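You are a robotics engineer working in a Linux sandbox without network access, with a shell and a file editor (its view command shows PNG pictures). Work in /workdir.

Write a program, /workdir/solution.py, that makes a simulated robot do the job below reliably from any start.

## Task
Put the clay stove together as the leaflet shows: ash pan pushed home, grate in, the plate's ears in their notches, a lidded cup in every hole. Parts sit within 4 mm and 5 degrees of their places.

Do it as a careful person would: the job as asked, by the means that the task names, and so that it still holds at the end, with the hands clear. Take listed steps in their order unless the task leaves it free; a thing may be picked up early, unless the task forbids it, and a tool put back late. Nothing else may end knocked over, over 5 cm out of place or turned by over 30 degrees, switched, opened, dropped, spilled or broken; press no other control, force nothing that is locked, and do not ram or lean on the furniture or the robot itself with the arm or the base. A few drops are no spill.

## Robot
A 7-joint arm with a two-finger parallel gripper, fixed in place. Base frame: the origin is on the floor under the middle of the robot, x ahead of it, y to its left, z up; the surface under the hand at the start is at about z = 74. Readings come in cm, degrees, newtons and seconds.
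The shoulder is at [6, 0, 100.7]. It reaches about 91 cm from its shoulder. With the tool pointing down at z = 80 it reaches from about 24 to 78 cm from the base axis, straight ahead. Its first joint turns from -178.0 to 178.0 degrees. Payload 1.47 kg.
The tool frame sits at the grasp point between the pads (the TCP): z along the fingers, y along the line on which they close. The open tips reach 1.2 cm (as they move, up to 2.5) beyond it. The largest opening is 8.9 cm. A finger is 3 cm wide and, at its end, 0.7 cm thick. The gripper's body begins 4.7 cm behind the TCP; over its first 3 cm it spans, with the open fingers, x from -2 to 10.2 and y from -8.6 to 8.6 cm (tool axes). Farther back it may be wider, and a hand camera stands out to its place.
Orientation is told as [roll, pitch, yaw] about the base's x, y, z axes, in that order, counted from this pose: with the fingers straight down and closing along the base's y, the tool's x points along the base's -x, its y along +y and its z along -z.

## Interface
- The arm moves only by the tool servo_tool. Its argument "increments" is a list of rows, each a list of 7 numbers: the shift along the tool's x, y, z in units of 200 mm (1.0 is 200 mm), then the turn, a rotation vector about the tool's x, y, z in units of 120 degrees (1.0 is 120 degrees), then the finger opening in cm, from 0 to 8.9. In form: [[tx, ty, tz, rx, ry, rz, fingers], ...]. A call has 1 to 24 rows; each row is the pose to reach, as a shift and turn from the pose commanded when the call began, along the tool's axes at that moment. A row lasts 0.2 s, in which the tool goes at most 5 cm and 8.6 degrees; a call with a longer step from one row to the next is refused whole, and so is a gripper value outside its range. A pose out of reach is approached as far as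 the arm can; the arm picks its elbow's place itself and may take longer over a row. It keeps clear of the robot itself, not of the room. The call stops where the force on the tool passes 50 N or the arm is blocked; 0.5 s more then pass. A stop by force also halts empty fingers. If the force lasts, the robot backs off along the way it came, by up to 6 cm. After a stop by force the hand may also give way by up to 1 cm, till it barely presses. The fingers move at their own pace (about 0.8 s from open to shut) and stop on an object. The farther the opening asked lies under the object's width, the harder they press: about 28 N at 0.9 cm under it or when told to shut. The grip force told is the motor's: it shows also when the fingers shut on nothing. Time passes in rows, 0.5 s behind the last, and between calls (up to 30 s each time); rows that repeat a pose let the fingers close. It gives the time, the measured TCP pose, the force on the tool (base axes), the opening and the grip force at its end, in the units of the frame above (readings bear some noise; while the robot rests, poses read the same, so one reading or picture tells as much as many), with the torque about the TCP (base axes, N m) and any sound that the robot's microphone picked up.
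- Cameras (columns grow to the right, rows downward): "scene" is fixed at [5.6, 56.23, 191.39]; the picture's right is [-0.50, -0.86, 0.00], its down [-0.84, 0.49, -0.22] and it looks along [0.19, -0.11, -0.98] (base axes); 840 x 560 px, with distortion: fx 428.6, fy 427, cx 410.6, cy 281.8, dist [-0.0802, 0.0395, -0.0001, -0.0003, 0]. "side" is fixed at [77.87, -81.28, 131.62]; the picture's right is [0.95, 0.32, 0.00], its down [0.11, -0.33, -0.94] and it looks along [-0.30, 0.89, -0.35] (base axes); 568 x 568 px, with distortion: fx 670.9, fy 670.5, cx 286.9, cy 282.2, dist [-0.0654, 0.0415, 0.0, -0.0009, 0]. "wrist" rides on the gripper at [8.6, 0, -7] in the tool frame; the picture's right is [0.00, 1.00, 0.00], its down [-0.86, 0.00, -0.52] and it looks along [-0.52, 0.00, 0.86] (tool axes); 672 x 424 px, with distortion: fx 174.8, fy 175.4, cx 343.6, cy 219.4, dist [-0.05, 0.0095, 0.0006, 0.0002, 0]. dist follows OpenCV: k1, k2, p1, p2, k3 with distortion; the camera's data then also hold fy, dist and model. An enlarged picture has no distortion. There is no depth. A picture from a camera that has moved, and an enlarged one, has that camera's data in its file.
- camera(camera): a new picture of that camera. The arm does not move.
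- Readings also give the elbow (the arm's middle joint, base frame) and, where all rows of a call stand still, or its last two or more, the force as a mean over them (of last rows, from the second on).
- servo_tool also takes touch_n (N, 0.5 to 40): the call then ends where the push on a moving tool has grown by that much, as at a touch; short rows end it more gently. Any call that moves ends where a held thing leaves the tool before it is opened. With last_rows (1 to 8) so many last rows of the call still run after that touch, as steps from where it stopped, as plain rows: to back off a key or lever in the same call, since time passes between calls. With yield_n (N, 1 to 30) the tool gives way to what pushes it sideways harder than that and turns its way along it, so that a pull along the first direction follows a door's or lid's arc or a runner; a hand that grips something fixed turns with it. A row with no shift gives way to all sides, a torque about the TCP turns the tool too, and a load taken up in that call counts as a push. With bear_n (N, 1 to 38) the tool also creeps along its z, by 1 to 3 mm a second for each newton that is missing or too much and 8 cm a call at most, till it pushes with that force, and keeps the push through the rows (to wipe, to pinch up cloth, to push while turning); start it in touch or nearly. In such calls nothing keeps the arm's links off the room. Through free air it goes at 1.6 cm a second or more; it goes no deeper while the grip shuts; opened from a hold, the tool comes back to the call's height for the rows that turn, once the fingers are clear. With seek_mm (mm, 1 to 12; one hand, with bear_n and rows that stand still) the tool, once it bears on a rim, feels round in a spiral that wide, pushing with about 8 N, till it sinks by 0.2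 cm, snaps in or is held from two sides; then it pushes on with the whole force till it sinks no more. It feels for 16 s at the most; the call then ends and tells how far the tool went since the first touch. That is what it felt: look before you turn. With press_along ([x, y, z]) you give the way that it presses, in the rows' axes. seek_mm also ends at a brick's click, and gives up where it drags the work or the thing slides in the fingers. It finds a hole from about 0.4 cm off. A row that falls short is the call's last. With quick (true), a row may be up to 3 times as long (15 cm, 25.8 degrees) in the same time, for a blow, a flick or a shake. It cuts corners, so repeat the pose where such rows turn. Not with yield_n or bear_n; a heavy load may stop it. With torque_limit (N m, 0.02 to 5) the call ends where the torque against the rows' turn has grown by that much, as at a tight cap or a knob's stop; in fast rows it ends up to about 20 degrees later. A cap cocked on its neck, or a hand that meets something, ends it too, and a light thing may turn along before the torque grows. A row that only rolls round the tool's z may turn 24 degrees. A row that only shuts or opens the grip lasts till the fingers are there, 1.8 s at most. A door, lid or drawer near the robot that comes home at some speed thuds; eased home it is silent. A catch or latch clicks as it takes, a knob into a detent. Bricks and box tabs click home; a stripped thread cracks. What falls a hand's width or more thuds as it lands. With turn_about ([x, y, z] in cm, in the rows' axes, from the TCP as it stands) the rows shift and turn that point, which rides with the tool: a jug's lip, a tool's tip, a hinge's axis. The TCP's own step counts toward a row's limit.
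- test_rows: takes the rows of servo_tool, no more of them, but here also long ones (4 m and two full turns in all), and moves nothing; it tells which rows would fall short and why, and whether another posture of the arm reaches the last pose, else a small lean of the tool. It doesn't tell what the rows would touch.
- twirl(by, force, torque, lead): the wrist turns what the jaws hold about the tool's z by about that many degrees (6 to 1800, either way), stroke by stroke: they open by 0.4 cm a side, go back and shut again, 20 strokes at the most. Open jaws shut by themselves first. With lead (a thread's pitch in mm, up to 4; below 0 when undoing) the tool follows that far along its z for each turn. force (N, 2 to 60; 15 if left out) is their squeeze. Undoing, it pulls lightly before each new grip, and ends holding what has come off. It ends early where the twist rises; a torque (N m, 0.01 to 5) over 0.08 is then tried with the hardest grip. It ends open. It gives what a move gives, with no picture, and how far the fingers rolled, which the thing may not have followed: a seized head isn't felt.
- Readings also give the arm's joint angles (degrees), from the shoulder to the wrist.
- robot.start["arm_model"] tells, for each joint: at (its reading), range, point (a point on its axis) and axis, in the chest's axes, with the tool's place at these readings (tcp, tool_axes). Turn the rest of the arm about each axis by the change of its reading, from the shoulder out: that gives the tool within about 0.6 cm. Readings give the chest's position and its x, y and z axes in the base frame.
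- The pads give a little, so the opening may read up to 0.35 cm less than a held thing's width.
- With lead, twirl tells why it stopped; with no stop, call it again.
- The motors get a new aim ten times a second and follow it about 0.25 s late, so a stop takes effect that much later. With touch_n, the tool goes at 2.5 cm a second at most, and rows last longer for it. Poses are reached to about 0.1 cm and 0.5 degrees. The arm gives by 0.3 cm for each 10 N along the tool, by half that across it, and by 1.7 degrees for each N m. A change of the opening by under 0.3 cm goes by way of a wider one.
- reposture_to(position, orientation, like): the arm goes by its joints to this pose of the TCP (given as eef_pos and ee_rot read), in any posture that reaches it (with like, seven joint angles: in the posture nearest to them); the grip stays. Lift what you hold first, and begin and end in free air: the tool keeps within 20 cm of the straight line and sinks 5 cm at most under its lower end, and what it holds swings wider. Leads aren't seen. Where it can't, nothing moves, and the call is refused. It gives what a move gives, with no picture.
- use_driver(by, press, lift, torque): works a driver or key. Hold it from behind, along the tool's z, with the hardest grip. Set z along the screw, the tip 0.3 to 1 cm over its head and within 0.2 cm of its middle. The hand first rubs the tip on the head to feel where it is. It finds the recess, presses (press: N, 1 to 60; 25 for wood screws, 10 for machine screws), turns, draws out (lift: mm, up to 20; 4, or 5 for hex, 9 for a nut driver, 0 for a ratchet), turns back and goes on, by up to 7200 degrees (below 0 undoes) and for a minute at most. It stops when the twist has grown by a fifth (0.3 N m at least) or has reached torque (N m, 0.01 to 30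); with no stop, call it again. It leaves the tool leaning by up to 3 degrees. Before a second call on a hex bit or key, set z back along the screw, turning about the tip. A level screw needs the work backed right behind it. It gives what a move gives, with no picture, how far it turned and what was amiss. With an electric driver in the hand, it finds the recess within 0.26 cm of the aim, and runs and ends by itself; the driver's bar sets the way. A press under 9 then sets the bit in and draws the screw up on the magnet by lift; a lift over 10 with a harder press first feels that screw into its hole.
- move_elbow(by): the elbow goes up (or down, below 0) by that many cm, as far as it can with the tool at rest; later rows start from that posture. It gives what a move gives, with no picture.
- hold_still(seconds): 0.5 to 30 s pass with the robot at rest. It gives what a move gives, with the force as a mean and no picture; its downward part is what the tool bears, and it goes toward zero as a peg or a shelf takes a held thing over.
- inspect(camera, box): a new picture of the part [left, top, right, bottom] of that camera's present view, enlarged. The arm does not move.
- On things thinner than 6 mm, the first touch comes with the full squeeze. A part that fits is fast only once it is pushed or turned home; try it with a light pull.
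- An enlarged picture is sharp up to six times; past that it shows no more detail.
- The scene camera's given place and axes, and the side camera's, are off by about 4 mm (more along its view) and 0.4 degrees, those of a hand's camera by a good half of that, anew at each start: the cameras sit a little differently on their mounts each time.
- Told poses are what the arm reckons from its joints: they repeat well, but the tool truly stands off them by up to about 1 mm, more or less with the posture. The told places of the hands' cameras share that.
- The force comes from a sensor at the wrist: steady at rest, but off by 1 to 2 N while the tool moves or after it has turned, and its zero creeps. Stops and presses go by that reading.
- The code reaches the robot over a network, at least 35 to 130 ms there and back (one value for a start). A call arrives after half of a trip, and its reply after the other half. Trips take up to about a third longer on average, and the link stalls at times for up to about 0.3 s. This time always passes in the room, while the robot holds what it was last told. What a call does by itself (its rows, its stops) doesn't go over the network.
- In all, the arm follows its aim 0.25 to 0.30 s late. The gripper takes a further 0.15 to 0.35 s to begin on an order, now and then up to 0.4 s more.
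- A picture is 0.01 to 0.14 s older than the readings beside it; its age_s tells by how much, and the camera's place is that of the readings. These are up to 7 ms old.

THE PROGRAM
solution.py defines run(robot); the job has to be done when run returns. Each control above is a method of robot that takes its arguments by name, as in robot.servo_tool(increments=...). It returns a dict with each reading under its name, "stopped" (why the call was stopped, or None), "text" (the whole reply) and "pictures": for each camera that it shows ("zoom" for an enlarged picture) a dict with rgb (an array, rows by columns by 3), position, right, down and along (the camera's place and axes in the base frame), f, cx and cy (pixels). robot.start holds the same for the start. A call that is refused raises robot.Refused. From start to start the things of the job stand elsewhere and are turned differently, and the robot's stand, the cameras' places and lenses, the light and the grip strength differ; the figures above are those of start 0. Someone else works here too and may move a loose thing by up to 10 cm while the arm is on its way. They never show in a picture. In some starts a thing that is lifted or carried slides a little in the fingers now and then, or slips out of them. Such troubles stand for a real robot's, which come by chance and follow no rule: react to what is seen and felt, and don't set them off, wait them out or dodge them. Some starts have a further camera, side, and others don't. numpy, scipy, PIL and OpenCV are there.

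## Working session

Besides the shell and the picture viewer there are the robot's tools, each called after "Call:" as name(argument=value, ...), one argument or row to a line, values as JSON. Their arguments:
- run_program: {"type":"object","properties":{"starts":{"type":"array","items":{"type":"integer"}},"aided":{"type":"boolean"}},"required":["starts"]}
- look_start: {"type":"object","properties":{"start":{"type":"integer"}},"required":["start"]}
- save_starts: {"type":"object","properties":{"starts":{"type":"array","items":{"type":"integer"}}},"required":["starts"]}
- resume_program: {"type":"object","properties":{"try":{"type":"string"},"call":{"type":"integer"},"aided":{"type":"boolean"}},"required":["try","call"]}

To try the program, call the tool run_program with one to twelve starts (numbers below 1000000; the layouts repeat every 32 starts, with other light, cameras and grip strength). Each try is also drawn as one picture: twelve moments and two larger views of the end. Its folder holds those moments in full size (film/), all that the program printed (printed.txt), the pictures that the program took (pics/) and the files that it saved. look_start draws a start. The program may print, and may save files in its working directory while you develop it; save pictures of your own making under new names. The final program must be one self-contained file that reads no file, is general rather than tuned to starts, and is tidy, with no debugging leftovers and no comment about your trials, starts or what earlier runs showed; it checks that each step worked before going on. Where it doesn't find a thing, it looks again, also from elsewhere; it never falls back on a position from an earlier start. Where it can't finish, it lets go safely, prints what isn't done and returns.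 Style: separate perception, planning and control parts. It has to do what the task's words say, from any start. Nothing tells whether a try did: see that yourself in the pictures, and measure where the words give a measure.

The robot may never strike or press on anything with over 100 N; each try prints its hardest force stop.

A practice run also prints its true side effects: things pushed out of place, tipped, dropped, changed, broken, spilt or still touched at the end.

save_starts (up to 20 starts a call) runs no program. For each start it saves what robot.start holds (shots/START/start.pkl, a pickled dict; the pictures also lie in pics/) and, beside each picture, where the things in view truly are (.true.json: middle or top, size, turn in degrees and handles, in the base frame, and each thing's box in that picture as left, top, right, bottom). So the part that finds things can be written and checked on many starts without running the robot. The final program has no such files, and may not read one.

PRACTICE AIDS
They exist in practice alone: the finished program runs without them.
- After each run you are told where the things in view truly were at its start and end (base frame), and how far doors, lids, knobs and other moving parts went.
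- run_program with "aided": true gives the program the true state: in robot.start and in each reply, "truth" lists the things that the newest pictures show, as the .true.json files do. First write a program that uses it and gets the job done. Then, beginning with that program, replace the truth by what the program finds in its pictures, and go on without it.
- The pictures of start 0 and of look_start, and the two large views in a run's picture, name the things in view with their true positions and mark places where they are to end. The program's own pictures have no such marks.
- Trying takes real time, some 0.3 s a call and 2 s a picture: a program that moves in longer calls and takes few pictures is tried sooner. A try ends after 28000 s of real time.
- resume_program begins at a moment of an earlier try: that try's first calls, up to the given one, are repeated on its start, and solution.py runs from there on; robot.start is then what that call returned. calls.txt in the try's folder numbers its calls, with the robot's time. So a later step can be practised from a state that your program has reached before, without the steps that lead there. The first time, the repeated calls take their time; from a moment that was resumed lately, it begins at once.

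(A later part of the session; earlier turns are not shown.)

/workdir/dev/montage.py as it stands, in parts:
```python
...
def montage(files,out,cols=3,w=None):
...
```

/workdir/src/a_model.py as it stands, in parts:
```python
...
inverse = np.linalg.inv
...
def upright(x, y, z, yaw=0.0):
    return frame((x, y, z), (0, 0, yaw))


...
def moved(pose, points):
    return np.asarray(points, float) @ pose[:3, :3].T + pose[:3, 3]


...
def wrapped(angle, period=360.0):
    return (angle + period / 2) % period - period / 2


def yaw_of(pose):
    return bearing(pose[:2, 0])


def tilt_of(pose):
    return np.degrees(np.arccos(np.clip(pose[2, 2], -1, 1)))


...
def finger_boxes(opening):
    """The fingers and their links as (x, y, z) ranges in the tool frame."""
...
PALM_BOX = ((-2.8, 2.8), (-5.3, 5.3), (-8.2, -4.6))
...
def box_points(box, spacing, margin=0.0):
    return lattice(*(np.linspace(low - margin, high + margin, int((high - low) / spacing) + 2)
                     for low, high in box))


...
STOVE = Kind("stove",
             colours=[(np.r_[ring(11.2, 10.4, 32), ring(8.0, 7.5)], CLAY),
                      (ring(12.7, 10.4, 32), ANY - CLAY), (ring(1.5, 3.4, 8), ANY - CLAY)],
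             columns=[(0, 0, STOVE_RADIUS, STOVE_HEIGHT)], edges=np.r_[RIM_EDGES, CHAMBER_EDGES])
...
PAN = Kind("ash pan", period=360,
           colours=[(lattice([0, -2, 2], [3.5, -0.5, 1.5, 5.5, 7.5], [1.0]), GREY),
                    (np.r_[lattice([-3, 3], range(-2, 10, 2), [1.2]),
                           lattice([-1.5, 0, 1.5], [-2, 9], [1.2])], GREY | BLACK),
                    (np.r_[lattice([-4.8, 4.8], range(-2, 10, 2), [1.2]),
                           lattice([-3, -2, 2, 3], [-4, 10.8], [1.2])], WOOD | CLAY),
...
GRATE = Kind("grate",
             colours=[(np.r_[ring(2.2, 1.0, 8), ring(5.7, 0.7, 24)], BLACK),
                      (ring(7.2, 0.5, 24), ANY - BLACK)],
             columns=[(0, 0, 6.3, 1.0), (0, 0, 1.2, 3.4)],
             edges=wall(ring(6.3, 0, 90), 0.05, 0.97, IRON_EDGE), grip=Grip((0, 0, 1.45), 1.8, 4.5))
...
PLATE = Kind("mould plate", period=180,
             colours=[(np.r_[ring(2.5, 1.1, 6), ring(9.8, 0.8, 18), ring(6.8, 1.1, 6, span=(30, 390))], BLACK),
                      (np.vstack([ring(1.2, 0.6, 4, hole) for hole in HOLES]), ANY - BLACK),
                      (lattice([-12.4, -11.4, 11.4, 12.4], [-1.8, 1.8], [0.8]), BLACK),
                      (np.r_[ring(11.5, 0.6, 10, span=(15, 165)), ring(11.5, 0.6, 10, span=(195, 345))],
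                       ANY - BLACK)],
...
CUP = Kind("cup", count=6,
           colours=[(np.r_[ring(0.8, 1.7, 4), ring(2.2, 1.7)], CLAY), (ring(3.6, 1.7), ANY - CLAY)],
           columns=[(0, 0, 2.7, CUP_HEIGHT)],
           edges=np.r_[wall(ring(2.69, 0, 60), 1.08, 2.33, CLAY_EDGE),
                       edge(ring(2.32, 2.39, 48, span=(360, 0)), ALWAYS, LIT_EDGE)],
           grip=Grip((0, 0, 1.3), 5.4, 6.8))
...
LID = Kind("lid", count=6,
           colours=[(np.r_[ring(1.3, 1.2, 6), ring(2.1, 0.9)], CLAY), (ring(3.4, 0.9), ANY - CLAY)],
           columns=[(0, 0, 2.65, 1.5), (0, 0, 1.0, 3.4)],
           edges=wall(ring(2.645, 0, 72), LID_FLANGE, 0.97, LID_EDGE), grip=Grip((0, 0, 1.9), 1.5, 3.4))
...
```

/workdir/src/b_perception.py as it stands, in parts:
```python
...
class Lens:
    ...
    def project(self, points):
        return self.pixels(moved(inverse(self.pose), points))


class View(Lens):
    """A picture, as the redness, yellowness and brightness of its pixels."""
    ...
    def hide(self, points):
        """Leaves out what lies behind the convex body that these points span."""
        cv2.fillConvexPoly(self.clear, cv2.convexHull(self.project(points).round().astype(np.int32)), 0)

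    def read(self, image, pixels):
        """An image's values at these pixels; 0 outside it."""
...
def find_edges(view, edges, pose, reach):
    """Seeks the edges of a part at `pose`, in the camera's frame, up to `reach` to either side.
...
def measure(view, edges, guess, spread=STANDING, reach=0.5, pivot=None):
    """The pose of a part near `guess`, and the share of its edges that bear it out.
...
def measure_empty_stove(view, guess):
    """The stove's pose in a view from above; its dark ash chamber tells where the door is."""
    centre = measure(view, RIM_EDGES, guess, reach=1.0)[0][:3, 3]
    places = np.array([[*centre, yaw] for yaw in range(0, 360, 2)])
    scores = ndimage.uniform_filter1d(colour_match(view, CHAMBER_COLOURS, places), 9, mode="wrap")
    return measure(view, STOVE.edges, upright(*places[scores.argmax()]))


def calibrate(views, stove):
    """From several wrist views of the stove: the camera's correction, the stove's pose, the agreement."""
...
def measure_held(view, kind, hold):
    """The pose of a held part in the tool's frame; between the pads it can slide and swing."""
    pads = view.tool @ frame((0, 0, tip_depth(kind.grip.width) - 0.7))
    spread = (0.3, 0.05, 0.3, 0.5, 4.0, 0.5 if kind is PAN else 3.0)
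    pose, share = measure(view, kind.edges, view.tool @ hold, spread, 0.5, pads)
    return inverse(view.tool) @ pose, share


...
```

```bash
cd /workdir && cat dev/base.py && cat solution.py && cat dev/t_survey.py
```

```text
import numpy as np, cv2, pickle, json
from scipy.spatial.transform import Rotation as Rot
R0=np.diag([-1.,1,-1])
def Rz(d): return Rot.from_euler('z',d,degrees=True).as_matrix()
def Ry(d): return Rot.from_euler('y',d,degrees=True).as_matrix()
def Rx(d): return Rot.from_euler('x',d,degrees=True).as_matrix()
def tool_R(head,lean=0):
    # tool x heads toward `head` (deg); lean>0: finger tips swing toward tool x (camera rises)
    return Rz(head-180)@R0@Ry(lean)
def project(pic,P):
    d=np.asarray(P,float)-pic['position']
    z=d@pic['along']; x=d@pic['right']/z; y=d@pic['down']/z
    if pic.get('dist') is not None:
        k1,k2,p1,p2,k3=pic['dist']; r2=x*x+y*y; g=1+r2*(k1+r2*(k2+r2*k3))
        x,y=x*g+2*p1*x*y+p2*(r2+2*x*x),y*g+p1*(r2+2*y*y)+2*p2*x*y
    return np.stack([pic['f']*x+pic['cx'],pic.get('fy',pic['f'])*y+pic['cy']],-1)
class Arm:
    def __init__(s,robot):
        s.robot=robot; s.take(robot.start); s.log=[]; s.wrist0=robot.start['pictures'].get('wrist')
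        if s.wrist0 is None: s.wrist0=robot.camera(camera='wrist')['pictures']['wrist']
        w=s.wrist0; s.cp=s.R.T@(w['position']-s.p); s.cR=s.R.T@np.stack([w['right'],w['down'],w['along']],1)
        s.grip=s.r['grip_width']
    def take(s,r):
        s.r=r; s.p=np.array(r['eef_pos']); s.R=Rot.from_euler('xyz',r['ee_rot'],degrees=True).as_matrix()@R0; s.q=np.array(r['joint angles'])
    def rows(s,poses,**kw):
        rows=[[*(s.R.T@(p-s.p)/20),*(Rot.from_matrix(s.R.T@R).as_rotvec(degrees=True)/120),s.grip] for p,R in poses]
        r=s.robot.servo_tool(increments=[[float(v) for v in x] for x in rows],**kw); s.take(r); return r
    def go(s,p=None,R=None,step=4.,turn=7.5,grip=None,hold=0,**kw):
        p=s.p if p is None else np.array(p,float); R=s.R if R is None else R
        if grip is not None: s.grip=grip
        p0,Ra=s.p,s.R; v=Rot.from_matrix(Ra.T@R).as_rotvec()
        n=int(max(1,np.ceil(np.linalg.norm(p-p0)/step),np.ceil(np.degrees(np.linalg.norm(v))/turn)))
        poses=[(p0+(p-p0)*k/n,Ra@Rot.from_rotvec(v*k/n).as_matrix()) for k in range(1,n+1)]
        poses+=poses[-1:]*hold
        for i in range(0,len(poses),20):
            r=s.rows(poses[i:i+20],**kw)
            if r['stopped']: print('stopped',r['stopped']); break
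        return r
    def say(s,t=''):
        r=s.r; print(t,r['time_s'],r['eef_pos'],r['ee_rot'],'F',r.get('mean force',r['force']),'T',r['torque'],'w',r['grip_width'],r['finger_force'],'q',r['joint angles'],[ (k,r[k]) for k in r if k not in ('stopped','text','time_s','eef_pos','ee_rot','force','mean force','torque','grip_width','finger_force','joint angles','elbow',"joints allow a turn about the tool's z of",'chest position','chest axes','truth','pictures','arm_model')])
    def cam(s):
        w=dict(s.wrist0); M=s.R@s.cR; w.update(position=s.p+s.R@s.cp,right=M[:,0],down=M[:,1],along=M[:,2]); return w
    def snap(s,tag,c=None,rad=None):
        if c is None: r=s.robot.camera(camera='wrist'); pic=r['pictures']['wrist']
        else:
            w=s.cam(); c=np.array(c,float); a=np.linspace(0,6.3,24)[:,None]
            d=c-w['position']; d/=np.linalg.norm(d); e=np.cross(d,w['down']); e/=np.linalg.norm(e); f=np.cross(d,e)
            uv=project(w,c+rad*(np.cos(a)*e+np.sin(a)*f)); lo=np.maximum(uv.min(0),0); hi=np.minimum(uv.max(0),[671,423])
            r=s.robot.inspect(camera='wrist',box=[int(lo[0]),int(lo[1]),int(hi[0]),int(hi[1])]); pic=r['pictures']['zoom']
            print(tag,lo,hi,r['text'],pic['f'],pic['cx'],pic['cy'],pic['rgb'].shape)
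        s.log.append(dict(tag=tag,pic=pic,p=s.p,R=s.R,q=s.q,w=s.r['grip_width'],truth=r.get('truth')))
        return pic
    def save(s): pickle.dump(s.log,open('log.pkl','wb'))
    def unwind(s):
        a=-s.q[6]
        for k in range(2): s.go(R=s.R@Rz(a/2))
import numpy as np, cv2, pickle, json
from scipy.spatial.transform import Rotation as Rot
R0=np.diag([-1.,1,-1])
def Rz(d): return Rot.from_euler('z',d,degrees=True).as_matrix()
def Ry(d): return Rot.from_euler('y',d,degrees=True).as_matrix()
def Rx(d): return Rot.from_euler('x',d,degrees=True).as_matrix()
def tool_R(head,lean=0):
    # tool x heads toward `head` (deg); lean>0: finger tips swing toward tool x (camera rises)
    return Rz(head-180)@R0@Ry(lean)
def project(pic,P):
    d=np.asarray(P,float)-pic['position']
    z=d@pic['along']; x=d@pic['right']/z; y=d@pic['down']/z
    if pic.get('dist') is not None:
        k1,k2,p1,p2,k3=pic['dist']; r2=x*x+y*y; g=1+r2*(k1+r2*(k2+r2*k3))
        x,y=x*g+2*p1*x*y+p2*(r2+2*x*x),y*g+p1*(r2+2*y*y)+2*p2*x*y
    return np.stack([pic['f']*x+pic['cx'],pic.get('fy',pic['f'])*y+pic['cy']],-1)
class Arm:
    def __init__(s,robot):
        s.robot=robot; s.take(robot.start); s.log=[]; s.wrist0=robot.start['pictures'].get('wrist')
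        if s.wrist0 is None: s.wrist0=robot.camera(camera='wrist')['pictures']['wrist']
        w=s.wrist0; s.cp=s.R.T@(w['position']-s.p); s.cR=s.R.T@np.stack([w['right'],w['down'],w['along']],1)
        s.grip=s.r['grip_width']
    def take(s,r):
        s.r=r; s.p=np.array(r['eef_pos']); s.R=Rot.from_euler('xyz',r['ee_rot'],degrees=True).as_matrix()@R0; s.q=np.array(r['joint angles'])
    def rows(s,poses,**kw):
        rows=[[*(s.R.T@(p-s.p)/20),*(Rot.from_matrix(s.R.T@R).as_rotvec(degrees=True)/120),s.grip] for p,R in poses]
        r=s.robot.servo_tool(increments=[[float(v) for v in x] for x in rows],**kw); s.take(r); return r
    def go(s,p=None,R=None,step=4.,turn=7.5,grip=None,hold=0,**kw):
        p=s.p if p is None else np.array(p,float); R=s.R if R is None else R
        if grip is not None: s.grip=grip
        p0,Ra=s.p,s.R; v=Rot.from_matrix(Ra.T@R).as_rotvec()
        n=int(max(1,np.ceil(np.linalg.norm(p-p0)/step),np.ceil(np.degrees(np.linalg.norm(v))/turn)))
        poses=[(p0+(p-p0)*k/n,Ra@Rot.from_rotvec(v*k/n).as_matrix()) for k in range(1,n+1)]
        poses+=poses[-1:]*hold
        for i in range(0,len(poses),20):
            r=s.rows(poses[i:i+20],**kw)
            if r['stopped']: print('stopped',r['stopped']); break
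        return r
    def say(s,t=''):
        r=s.r; print(t,r['time_s'],r['eef_pos'],r['ee_rot'],'F',r.get('mean force',r['force']),'T',r['torque'],'w',r['grip_width'],r['finger_force'],'q',r['joint angles'],[ (k,r[k]) for k in r if k not in ('stopped','text','time_s','eef_pos','ee_rot','force','mean force','torque','grip_width','finger_force','joint angles','elbow',"joints allow a turn about the tool's z of",'chest position','chest axes','truth','pictures','arm_model')])
    def cam(s):
        w=dict(s.wrist0); M=s.R@s.cR; w.update(position=s.p+s.R@s.cp,right=M[:,0],down=M[:,1],along=M[:,2]); return w
    def snap(s,tag,c=None,rad=None):
        if c is None: r=s.robot.camera(camera='wrist'); pic=r['pictures']['wrist']
        else:
            w=s.cam(); c=np.array(c,float); a=np.linspace(0,6.3,24)[:,None]
            d=c-w['position']; d/=np.linalg.norm(d); e=np.cross(d,w['down']); e/=np.linalg.norm(e); f=np.cross(d,e)
            uv=project(w,c+rad*(np.cos(a)*e+np.sin(a)*f)); lo=np.maximum(uv.min(0),0); hi=np.minimum(uv.max(0),[671,423])
            r=s.robot.inspect(camera='wrist',box=[int(lo[0]),int(lo[1]),int(hi[0]),int(hi[1])]); pic=r['pictures']['zoom']
            print(tag,lo,hi,r['text'],pic['f'],pic['cx'],pic['cy'],pic['rgb'].shape)
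        s.log.append(dict(tag=tag,pic=pic,p=s.p,R=s.R,q=s.q,w=s.r['grip_width'],truth=r.get('truth')))
        return pic
    def save(s): pickle.dump(s.log,open('log.pkl','wb'))
    def unwind(s):
        a=-s.q[6]
        for k in range(2): s.go(R=s.R@Rz(a/2))
def side(A,tag,c,rad):
    w=A.robot.start['pictures']['side']; uv=project(w,c); r=rad*w['f']/((np.array(c)-w['position'])@w['along'])
    r=A.robot.inspect(camera='side',box=[int(uv[0]-r),max(0,int(uv[1]-r)),int(uv[0]+r),int(uv[1]+r)]); A.log.append(dict(tag=tag,pic=r['pictures']['zoom'],p=A.p,R=A.R,q=A.q,w=A.r['grip_width'],truth=r.get('truth')))
def run(robot):
    A=Arm(robot)
    T={}
    for o in robot.start['truth']: T.setdefault(o['name'],[]).append(o)
    A.unwind(); A.say()
    sp=robot.start['pictures']['side']['position']; print(sp)
    p=np.array([45,-15,92.]); d=sp-p-[0,0,8]; head=np.degrees(np.arctan2(d[1],d[0])); el=np.degrees(np.arctan2(d[2],np.hypot(*d[:2])))
    A.go(p,tool_R(head+90)); side(A,'hand',p+[0,0,10],17)
    A.go(p,tool_R(head)); side(A,'hand',p+[0,0,10],17)
    A.go(grip=1.5,hold=4); side(A,'hand',p+[0,0,4],9)
    for g in (0.5,5.4,8.9):
        A.go([40,-20,80],tool_R(0),grip=g,hold=3); A.go([40,-20,77],tool_R(0)); A.say(); A.go([40,-20,74.5],step=.15,touch_n=3); A.say('touch')
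        A.go([40,-20,80])
    for name,h,g in (('clay cake cup',3.4,4.4),('clay cup lid',4.3,0.5)):
        c=min((np.array(o['centre']) for o in T[name]),key=lambda c:np.hypot(c[0]-45,c[1]+15))
        A.go([c[0],c[1],84],tool_R(0),grip=g+3); A.go([c[0],c[1],74+h],tool_R(0)); A.say(); A.go(grip=g); A.say('grip'); A.snap(name,c,3.6)
        A.go([c[0],c[1],90]); A.say(); A.snap(name,A.p-[0,0,2],3.6); print([o for o in A.r['truth'] if o['centre'][2]>80])
        A.go(p,tool_R(head)); A.go(p,tool_R(head,el+3)); A.say(); side(A,name,p+2*A.R[:,2],5)
        A.go(p,tool_R(head)); A.go([c[0],c[1],84],tool_R(0)); A.go([c[0],c[1],74.5+h]); A.go([c[0],c[1],73+h],step=.15,touch_n=3); A.say('set'); A.go(grip=g+3); A.go([c[0],c[1],84])
    A.go([40,10,100]);A.go([42.7,37.7,100],tool_R(45),grip=5); A.go([42.7,37.7,78],tool_R(45)); A.go(hold=2); A.say(); A.go(grip=0); A.say(); A.go([42.7,37.7,84],hold=3);A.say('grate'); A.snap('fire grate',A.p-[0,0,3],7.5);print([o for o in A.r['truth'] if o['name']=='fire grate'])
    A.go([42.7,37.7,78.1]);A.go(grip=5);A.go([42.7,37.7,84])
    k=np.array([41.1,59.3,77])+Rz(-12.4)@[0,-8.7,0]
    for head in (77.6,-12.4):
        A.go(k+[0,0,7],tool_R(head));A.go(k,tool_R(head),hold=3); A.say(); A.go(grip=0); A.go(k+[0,0,6],hold=3); A.say('pan'); A.snap('full'); print([o for o in A.log[-1]['truth'] if o['name']=='ash pan'])
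        robot.hold_still(seconds=10); A.snap('full'); print([o for o in A.log[-1]['truth'] if o['name']=='ash pan'])
        A.go(k+[0,0,.1]); A.go(grip=5);A.go(k+[0,0,7])
    k=np.array([65.3,56.8,77.2]); R=tool_R(44,35); k=k-1.2*R[:,2]
    A.go(k-12*R[:,2],R);A.go(k,R,hold=3); A.say(); A.go(grip=0);A.say(); A.go(k+[0,0,4],hold=3); A.say('plate'); A.snap('full'); print([o for o in A.log[-1]['truth'] if o['name']=='mould plate'])
    robot.hold_still(seconds=10); A.snap('full'); print([o for o in A.log[-1]['truth'] if o['name']=='mould plate'])
    A.go(k+[0,0,.1]); A.go(grip=5);A.go(k-12*R[:,2])
    A.save()
import sys,pickle,json,glob,time
exec(open('src/a_model.py').read()+open('src/b_perception.py').read())
ids=[int(a) for a in sys.argv[1:]] or sorted(int(x.split('/')[1]) for x in glob.glob('shots/*'))
N={'ash pan':PAN,'fire grate':GRATE,'mould plate':PLATE,'clay cake cup':CUP,'clay cup lid':LID}
for i in sorted(ids,key=lambda i:i%32):
    s=pickle.load(open(f'shots/{i}/start.pkl','rb')); T=json.load(open(f'shots/{i}/pics/000_scene.true.json'))['things']
    t0=time.time(); v=View(s['pictures']['scene'],np.eye(4)); w=World(np.array([6,0])); w.survey(v); dt=time.time()-t0
    if w.stove is None: print(i,'no stove'); continue
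    v=View(s['pictures']['scene'],np.eye(4))
    sc=lambda k,p:round(float(colour_match(v,k.colours,np.array([[*p[:3,3],yaw_of(p)]]))[0]),2)
    scs={k.name[-5:]:min([sc(k,p.pose) for p in w.of(k)] or [0]) for k in LOOSE_KINDS}; ls=None if w.leaflet is None else sc(LEAFLET,w.leaflet)
    off=np.array(T[0]['centre'])-w.stove[:3,3]; w.shift(off); S=upright(*w.stove[:3,3],T[0]['yaw'])
    miss=[];err=[];used=[]
    for o in T[1:]:
        c=[p for p in w.of(N[o['name']]) if np.linalg.norm(p.pose[:2,3]-o['centre'][:2])<2 and (not p.kind.period or abs(wrapped(yaw_of(p.pose)-o['yaw'],p.kind.period))<8)]
        if c: used.append(c[0]); err.append(np.linalg.norm(c[0].pose[:2,3]-o['centre'][:2]))
        else: miss.append(o['name'][-5:])
    L=None if w.leaflet is None else inverse(S)@w.leaflet
    print(i,'%.1fs'%dt,'err %.1f'%max(err),list(scs.values()),'miss',miss,'FALSE' if len(used)<len(w.parts) else '',[(p.kind.name,p.pose[:2,3].round()) for p in w.parts if p not in used],'leaf',None if L is None else (L[:2,3].round(1).tolist(),round(yaw_of(L))),ls,'tbl',np.round(sorted(cv2.minAreaRect(w.table)[1])))
```

View /workdir/start0/pics/000_scene.png

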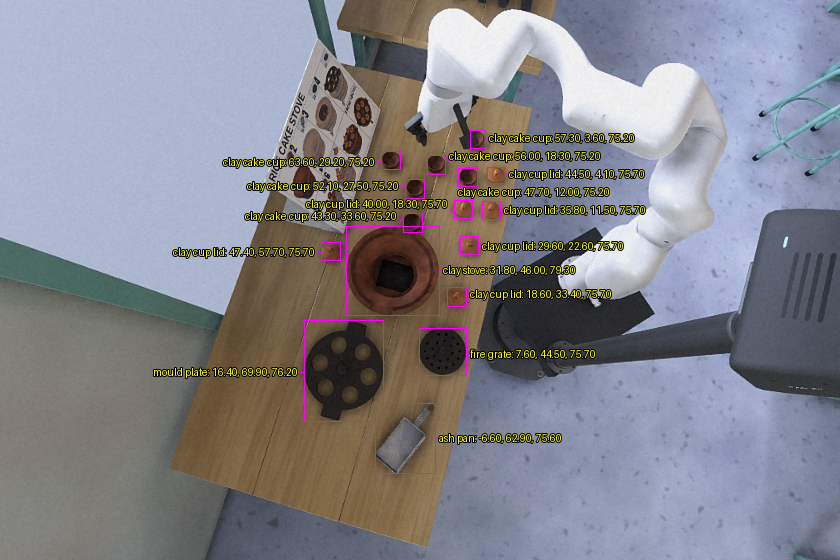

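```bash
cd /workdir && python3 -c "
import pickle,numpy as np
for r in ('004_start20','005_start20'):
    L=pickle.load(open(f'runs/{r}/log.pkl','rb'))
    for i,e in enumerate(L): print(r,i,e['tag'],np.round(e['p'],1),e['w'],e['pic']['rgb'].shape,round(e['pic']['f']), e['truth'] is not None and len(e['truth']))
print(L[3]['truth'][:3])
"; cat dev/montage.py
```

```text
004_start20 0 stove_top [59. 20. 98.] 8.88 (422, 672, 3) 429 16
004_start20 1 stove_top [55. 24. 98.] 8.88 (422, 672, 3) 426 16
004_start20 2 stove_top [55. 16. 98.] 8.88 (422, 672, 3) 429 16
004_start20 3 stove_in [55.  20.  89.9] 8.88 (422, 672, 3) 539 16
004_start20 4 full [55.  20.  89.9] 8.88 (424, 672, 3) 175 16
004_start20 5 notch [55.  20.  89.9] 8.88 (422, 672, 3) 800 16
004_start20 6 full [35.1 20.1 78. ] 8.88 (424, 672, 3) 175 16
004_start20 7 door [35.1 20.1 78. ] 8.88 (422, 672, 3) 509 16
004_start20 8 front [35.1 20.1 78. ] 8.88 (422, 672, 3) 454 16
004_start20 9 door [34.9 19.9 83.9] 8.88 (422, 672, 3) 756 16
004_start20 10 door [35. 25. 79.] 8.88 (422, 672, 3) 560 16
004_start20 11 fire grate [42.7 37.8 83.1] 8.88 (422, 672, 3) 502 16
004_start20 12 fire grate [42.8 37.8 83. ] 8.88 (422, 672, 3) 502 16
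004_start20 13 fire grate [42.7 37.7 83. ] 8.88 (422, 672, 3) 499 16
004_start20 14 ash pan [41.1 59.3 86. ] 8.88 (422, 672, 3) 366 16
004_start20 15 ash pan [41.1 59.4 86.2] 8.88 (422, 672, 3) 370 16
004_start20 16 ash pan [41.1 59.3 86. ] 8.88 (422, 672, 3) 366 16
004_start20 17 plate [58.  50.9 90. ] 8.88 (422, 672, 3) 368 16
004_start20 18 plate [54.1 50.  92. ] 8.88 (422, 672, 3) 394 16
004_start20 19 plate [56.  47.  94.1] 8.88 (422, 672, 3) 390 16
004_start20 20 clay cake cup [ 33.7 -11.9  81. ] 8.88 (422, 672, 3) 983 16
004_start20 21 clay cake cup [ 33.6 -11.9  81. ] 8.88 (422, 672, 3) 983 16
004_start20 22 clay cake cup [ 33.7 -11.8  79.4] 8.88 (422, 672, 3) 898 16
004_start20 23 clay cake cup [ 33.7 -21.9  79.6] 8.88 (422, 672, 3) 1094 16
004_start20 24 clay cup lid [ 50.  -14.2  80.9] 8.88 (422, 672, 3) 957 16
004_start20 25 clay cup lid [ 49.9 -14.2  81. ] 8.88 (422, 672, 3) 957 16
004_start20 26 clay cup lid [ 49.9 -14.2  79.5] 8.88 (422, 672, 3) 865 16
004_start20 27 clay cup lid [ 50.  -24.3  79.5] 8.88 (422, 672, 3) 1059 16
004_start20 28 full [ 49.9 -14.2  88. ] 8.88 (424, 672, 3) 175 16
004_start20 29 fingers [ 49.9 -14.1  88. ] 5.4 (422, 672, 3) 452 16
004_start20 30 fingers [ 49.9 -14.1  88. ] 1.48 (422, 672, 3) 452 16
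004_start20 31 fingers [ 49.9 -14.1  88. ] 0.0 (422, 672, 3) 452 16
005_start20 0 hand [ 45. -15.  92.] 8.88 (568, 568, 3) 1070 16
005_start20 1 hand [ 45.1 -15.   92.1] 8.88 (568, 568, 3) 1070 16
005_start20 2 hand [ 45.1 -15.   92. ] 1.52 (568, 568, 3) 2118 16
005_start20 3 clay cake cup [ 33.6 -11.9  77.5] 5.36 (422, 672, 3) 709 16
005_start20 4 clay cake cup [ 33.6 -11.9  89.9] 5.36 (422, 672, 3) 695 16
005_start20 5 clay cake cup [ 45. -15.  92.] 5.36 (568, 568, 3) 3882 16
005_start20 6 clay cup lid [ 49.9 -14.2  78.4] 1.48 (422, 672, 3) 732 16
005_start20 7 clay cup lid [ 50.  -14.2  89.9] 1.48 (422, 672, 3) 695 16
005_start20 8 clay cup lid [ 45. -15.  92.] 1.48 (568, 568, 3) 3882 16
005_start20 9 fire grate [42.7 37.7 84. ] 1.76 (422, 672, 3) 354 16
005_start20 10 full [39.2 50.8 83. ] 1.88 (424, 672, 3) 175 16
005_start20 11 full [39.2 50.8 83. ] 1.88 (424, 672, 3) 175 16
005_start20 12 full [39.2 50.8 83. ] 1.88 (424, 672, 3) 175 16
005_start20 13 full [39.2 50.8 83. ] 1.88 (424, 672, 3) 175 16
005_start20 14 full [64.8 56.4 82.1] 2.16 (424, 672, 3) 175 16
005_start20 15 full [64.8 56.4 82.1] 2.16 (424, 672, 3) 175 16
[{'name': 'clay stove', 'centre': [55.0, 20.0, 79.3], 'size': [23.8, 23.8, 10.6], 'yaw': -90.0, 'tilt': 0, 'foot_top_z': [74.0, 84.6]}, {'name': 'ash pan', 'centre': [41.1, 59.3, 75.6], 'size': [7.4, 19.4, 3.2], 'yaw': -12.0, 'tilt': 0, 'foot_top_z': [74.0, 77.2]}, {'name': 'fire grate', 'centre': [42.7, 37.7, 75.7], 'size': [12.6, 12.6, 3.4], 'yaw': -91.0, 'tilt': 0, 'foot_top_z': [74.0, 77.4]}]
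import sys,cv2,numpy as np
def montage(files,out,cols=3,w=None):
    ims=[cv2.imread(f) if isinstance(f,str) else f for f in files]
    w=w or ims[0].shape[1]
    ims=[cv2.resize(i,(w,int(i.shape[0]*w/i.shape[1])),interpolation=cv2.INTER_AREA if w<i.shape[1] else cv2.INTER_CUBIC) for i in ims]
    h=max(i.shape[0] for i in ims)
    rows=(len(ims)+cols-1)//cols
    M=np.zeros((rows*h,cols*w,3),np.uint8)
    for k,i in enumerate(ims):
        r,c=divmod(k,cols); M[r*h:r*h+i.shape[0],c*w:(c+1)*w]=i
    cv2.imwrite(out,M)
if __name__=='__main__':
    montage(sys.argv[4:],sys.argv[1],int(sys.argv[2]),int(sys.argv[3]))
```

```bash
cd /workdir && cat > dev/t_edges.py <<'EOF'
import sys,pickle,json,glob,time
sys.path.insert(0,'dev'); from montage import montage
exec(open('src/a_model.py').read()+open('src/b_perception.py').read())
np.set_printoptions(precision=2,suppress=True,linewidth=150)
N={'ash pan':PAN,'fire grate':GRATE,'mould plate':PLATE,'plate':PLATE,'clay cake cup':CUP,'clay cup lid':LID}
def mk(e,fix=np.eye(4)):
    v=View(e['pic'],fix); v.tool=np.eye(4); v.tool[:3,:3]=e['R']; v.tool[:3,3]=e['p']
    for box in finger_boxes(e['w'])+[PALM_BOX]: v.hide(moved(v.tool,box_points(box,3.0,0.08)))
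    v.rgb=e['pic']['rgb']
    return v
def draw(v,edges,pose):
    im=np.array(v.rgb[...,::-1]); im[v.clear==0]=im[v.clear==0]//2+np.array([60,0,0],np.uint8)
    P=inverse(v.pose)@pose
    pts,nm,_=find_edges(v,edges,P,0.12)
    for p in v.project(moved(pose,edges['point'])): cv2.circle(im,tuple(int(round(x)) for x in p),1,(0,0,255),-1)
    ok=np.abs((moved(P,pts)*nm).sum(1))<0.07
    for p in v.project(moved(pose,pts[ok])): cv2.circle(im,tuple(int(round(x)) for x in p),1,(0,255,0),-1)
    return im
L=pickle.load(open('runs/004_start20/log.pkl','rb'))
rng=np.random.default_rng(0); ims=[]
vs=[mk(L[i]) for i in (0,1,2,3)]
for v in vs:
    t=time.time(); p,s=measure_empty_stove(v,upright(55.7,19.4,74,0)); print(p[:3,3],yaw_of(p),s,time.time()-t)
t=time.time(); fix,st,s=calibrate(vs,p); print(fix[:3,3],np.degrees(cv2.Rodrigues(fix[:3,:3])[0].ravel()),st[:3,3],yaw_of(st),s,time.time()-t)
for i in (0,1,2,3): ims.append(draw(mk(L[i],fix),STOVE.edges,st))
for i in range(11,28):
    e=L[i]; k=N[e['tag']]; v=mk(e,fix)
    o=min((o for o in e['truth'] if N.get(o['name']) is k),key=lambda o:np.linalg.norm(v.project(np.array(o['centre']))-v.size/2))
    res=[]
    for r in range(4):
        g=upright(*(np.array(o['centre'][:2])+rng.uniform(-.4,.4,2)),74,o['yaw']+rng.uniform(-3,3))
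        t=time.time(); p,s=measure(v,k.edges,g); res.append(np.r_[p[:2,3]-o['centre'][:2],wrapped(yaw_of(p)-o['yaw']) if k.period else 0,s])
    print(i,k.name,*res,'%.2fs'%(time.time()-t)); ims.append(draw(v,k.edges,p))
L=pickle.load(open('runs/005_start20/log.pkl','rb'))
for i in (4,7,9):
    e=L[i]; k=N[e['tag']]; v=mk(e,fix)
    o=max((o for o in e['truth'] if N.get(o['name']) is k),key=lambda o:o['centre'][2])
    for r in range(3):
        g=upright(o['centre'][0]+rng.uniform(-.3,.3),e['p'][1],o['foot_top_z'][0]+rng.uniform(-.3,.3))
        h,s=measure_held(v,k,inverse(v.tool)@g); p=v.tool@h
        print(k.name,p[:3,3]-[*o['centre'][:2],o['foot_top_z'][0]],tilt_of(p),o['tilt'],s)
    ims.append(draw(v,k.edges,p))
montage([ims[i] for i in (0,3,4,7,8,10,13,15,17,21,22,23)],'view/m.jpg',3,560)
EOF
python3 dev/t_edges.py
```

```text
[54.97 20.28 74.  ] -90.56260504694131 0.44086021505376344 0.13916349411010742
[54.75 20.18 74.  ] -87.44718996118928 0.5497382198952879 0.11130619049072266
[55.26 20.15 74.  ] -90.39460745018683 0.6772486772486772 0.12857818603515625
[55.86 19.52 74.  ] -117.36021121223874 0.0958904109589041 0.07413530349731445
[-0.01  0.08  0.15] [-0.19  0.27  0.39] [55.05 20.1  74.  ] -91.02565281849252 0.37676609105180536 0.30260777473449707
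11 grate [-0.08  0.09  0.    1.  ] [-0.08  0.09  0.    1.  ] [-0.08  0.09  0.    1.  ] [-0.08  0.09  0.    1.  ] 0.04s
12 grate [ 0.03 -0.06  0.    1.  ] [ 0.03 -0.06  0.    1.  ] [ 0.03 -0.06  0.    1.  ] [ 0.03 -0.06  0.    1.  ] 0.03s
13 grate [0.1  0.24 0.   1.  ] [0.1  0.24 0.   1.  ] [0.1  0.24 0.   1.  ] [0.1  0.24 0.   1.  ] 0.04s
14 ash pan [-0.12  0.12 -0.84  0.84] [-0.12  0.12 -0.84  0.84] [-0.12  0.12 -0.84  0.84] [-0.12  0.12 -0.84  0.84] 0.05s
15 ash pan [ 0.07 -0.11 -1.4   0.76] [ 0.07 -0.11 -1.4   0.76] [ 0.07 -0.11 -1.4   0.76] [ 0.07 -0.11 -1.4   0.76] 0.05s
16 ash pan [ 0.05  0.43 -0.74  0.97] [ 0.05  0.43 -0.74  0.97] [ 0.05  0.43 -0.74  0.97] [ 0.05  0.43 -0.74  0.97] 0.05s
17 mould plate [ 0.   -0.04 -0.69  0.53] [ 0.   -0.04 -0.68  0.53] [ 0.   -0.04 -0.68  0.53] [ 0.   -0.04 -0.69  0.53] 0.11s
18 mould plate [ 0.09 -0.3  -0.57  0.91] [ 0.09 -0.3  -0.57  0.91] [ 0.09 -0.3  -0.57  0.91] [ 0.09 -0.3  -0.57  0.91] 0.07s
19 mould plate [ 0.08  0.06 -0.88  0.65] [ 0.08  0.06 -0.88  0.64] [ 0.08  0.06 -0.88  0.64] [ 0.08  0.06 -0.87  0.64] 0.08s
20 cup [0.04 0.15 0.   1.  ] [0.04 0.15 0.   1.  ] [0.04 0.15 0.   1.  ] [0.04 0.15 0.   1.  ] 0.05s
21 cup [-0.08  0.02  0.    0.99] [-0.08  0.02  0.    0.99] [-0.08  0.02  0.    0.99] [-0.08  0.02  0.    0.99] 0.04s
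22 cup [0.19 0.02 0.   1.  ] [0.18 0.02 0.   1.  ] [0.18 0.02 0.   1.  ] [0.18 0.02 0.   1.  ] 0.05s
23 cup [ 0.34 -0.04  0.    0.81] [ 0.34 -0.04  0.    0.82] [ 0.34 -0.04  0.    0.81] [ 0.34 -0.04  0.    0.81] 0.05s
24 lid [0.04 0.18 0.   0.96] [0.04 0.17 0.   0.99] [0.04 0.18 0.   0.96] [0.04 0.18 0.   0.96] 0.04s
25 lid [-0.11  0.02  0.    1.  ] [-0.11  0.02  0.    1.  ] [-0.11  0.02  0.    1.  ] [-0.11  0.02  0.    1.  ] 0.04s
26 lid [0.19 0.02 0.   0.9 ] [0.19 0.03 0.   0.91] [0.19 0.02 0.   0.91] [0.19 0.02 0.   0.91] 0.04s
27 lid [ 0.28 -0.11  0.    0.89] [ 0.28 -0.11  0.    0.89] [ 0.28 -0.11  0.    0.86] [ 0.28 -0.11  0.    0.87] 0.04s
cup [-0.21  0.18 -0.17] 1.377324817461289 0 0.9880952380952381
cup [-0.19  0.19 -0.15] 1.2727295062826414 0 0.9767441860465116
cup [-0.21  0.18 -0.17] 1.353002597475403 0 0.9880952380952381
lid [0.17 0.07 0.12] 2.498570638653899 0 0.5227272727272727
lid [0.21 0.06 0.2 ] 2.2844862835996937 0 0.5555555555555556
lid [-0.14  0.17 -0.25] 0.5533519538635601 0 0.8666666666666667
grate [-0.09 -0.05 -0.28] 0.5085126911528857 0 0.984375
grate [-0.08 -0.05 -0.28] 0.5722248749686726 0 0.984375
grate [-0.08 -0.06 -0.29] 0.6395551709709097 0 0.96875
```

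```bash
cd /workdir && sed -i 's/fix,st,s=calibrate(vs,p)/fix,st,s=calibrate(vs,upright(55.2,20.2,74,-91))/' dev/t_edges.py && python3 dev/t_edges.py | cut -c1-80
```

```text
[54.97 20.28 74.  ] -90.56260504694131 0.44086021505376344 0.14372920989990234
[54.75 20.18 74.  ] -87.44718996118928 0.5497382198952879 0.18924331665039062
[55.26 20.15 74.  ] -90.39460745018683 0.6772486772486772 0.1355571746826172
[55.86 19.52 74.  ] -117.36021121223874 0.0958904109589041 0.07018899917602539
[ 0.13  0.08 -0.17] [0.06 0.32 0.09] [55.03 20.11 74.  ] -90.4564149264169 0.644
11 grate [0.1  0.07 0.   1.  ] [0.1  0.07 0.   1.  ] [0.1  0.07 0.   1.  ] [0.1 
12 grate [0.05 0.11 0.   1.  ] [0.05 0.11 0.   1.  ] [0.05 0.11 0.   1.  ] [0.05
13 grate [0.08 0.07 0.   1.  ] [0.08 0.07 0.   1.  ] [0.08 0.07 0.   1.  ] [0.08
14 ash pan [ 0.03  0.25 -0.31  0.55] [ 0.15  0.22 -0.89  0.58] [ 0.15  0.22 -0.8
15 ash pan [ 0.08  0.22 -0.92  0.65] [ 0.08  0.22 -0.92  0.65] [ 0.08  0.22 -0.9
16 ash pan [ 0.06  0.2  -0.65  0.65] [ 0.06  0.2  -0.65  0.65] [ 0.06  0.2  -0.6
17 mould plate [ 0.15  0.   -0.45  0.97] [ 0.15  0.   -0.45  0.97] [ 0.15  0.   
18 mould plate [ 0.06  0.06 -0.34  0.98] [ 0.06  0.06 -0.34  0.98] [ 0.06  0.06 
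19 mould plate [ 0.11 -0.01 -0.33  0.98] [ 0.11 -0.01 -0.33  0.98] [ 0.11 -0.01 
20 cup [ 0.1 -0.   0.   1. ] [ 0.1  -0.    0.    0.99] [ 0.1 -0.   0.   1. ] [ 0
21 cup [0.08 0.08 0.   0.99] [0.08 0.08 0.   0.99] [0.08 0.08 0.   0.99] [0.08 0
22 cup [ 0.03 -0.01  0.    1.  ] [ 0.03 -0.01  0.    1.  ] [ 0.03 -0.01  0.    1
23 cup [0.14 0.07 0.   0.88] [0.14 0.07 0.   0.89] [0.14 0.07 0.   0.87] [0.14 0
24 lid [0.11 0.03 0.   0.96] [0.11 0.03 0.   0.99] [0.11 0.03 0.   0.96] [0.11 0
25 lid [0.04 0.09 0.   1.  ] [0.04 0.09 0.   1.  ] [0.04 0.09 0.   1.  ] [0.04 0
26 lid [ 0.04 -0.02  0.    0.9 ] [ 0.04 -0.02  0.    0.9 ] [ 0.04 -0.02  0.    0
27 lid [ 0.08 -0.    0.    0.89] [0.08 0.01 0.   0.85] [0.08 0.01 0.   0.87] [0.
cup [0.04 0.04 0.1 ] 0.8598952851778885 0 1.0
cup [0.04 0.05 0.1 ] 0.8911244826527921 0 1.0
cup [0.04 0.04 0.1 ] 0.8475799269499225 0 1.0
lid [ 0.05  0.02 -0.04] 0.15678918634011785 0 0.8695652173913043
lid [ 0.06  0.02 -0.03] 0.1697275073670806 0 0.8695652173913043
lid [ 0.05  0.02 -0.04] 0.13283377488228637 0 0.8695652173913043
grate [ 0.15  0.02 -0.04] 0.33493366134939 0 0.9841269841269841
grate [ 0.15  0.02 -0.04] 0.35766552664647366 0 0.9841269841269841
grate [ 0.15  0.02 -0.04] 0.33840118251784485 0 0.9841269841269841
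```

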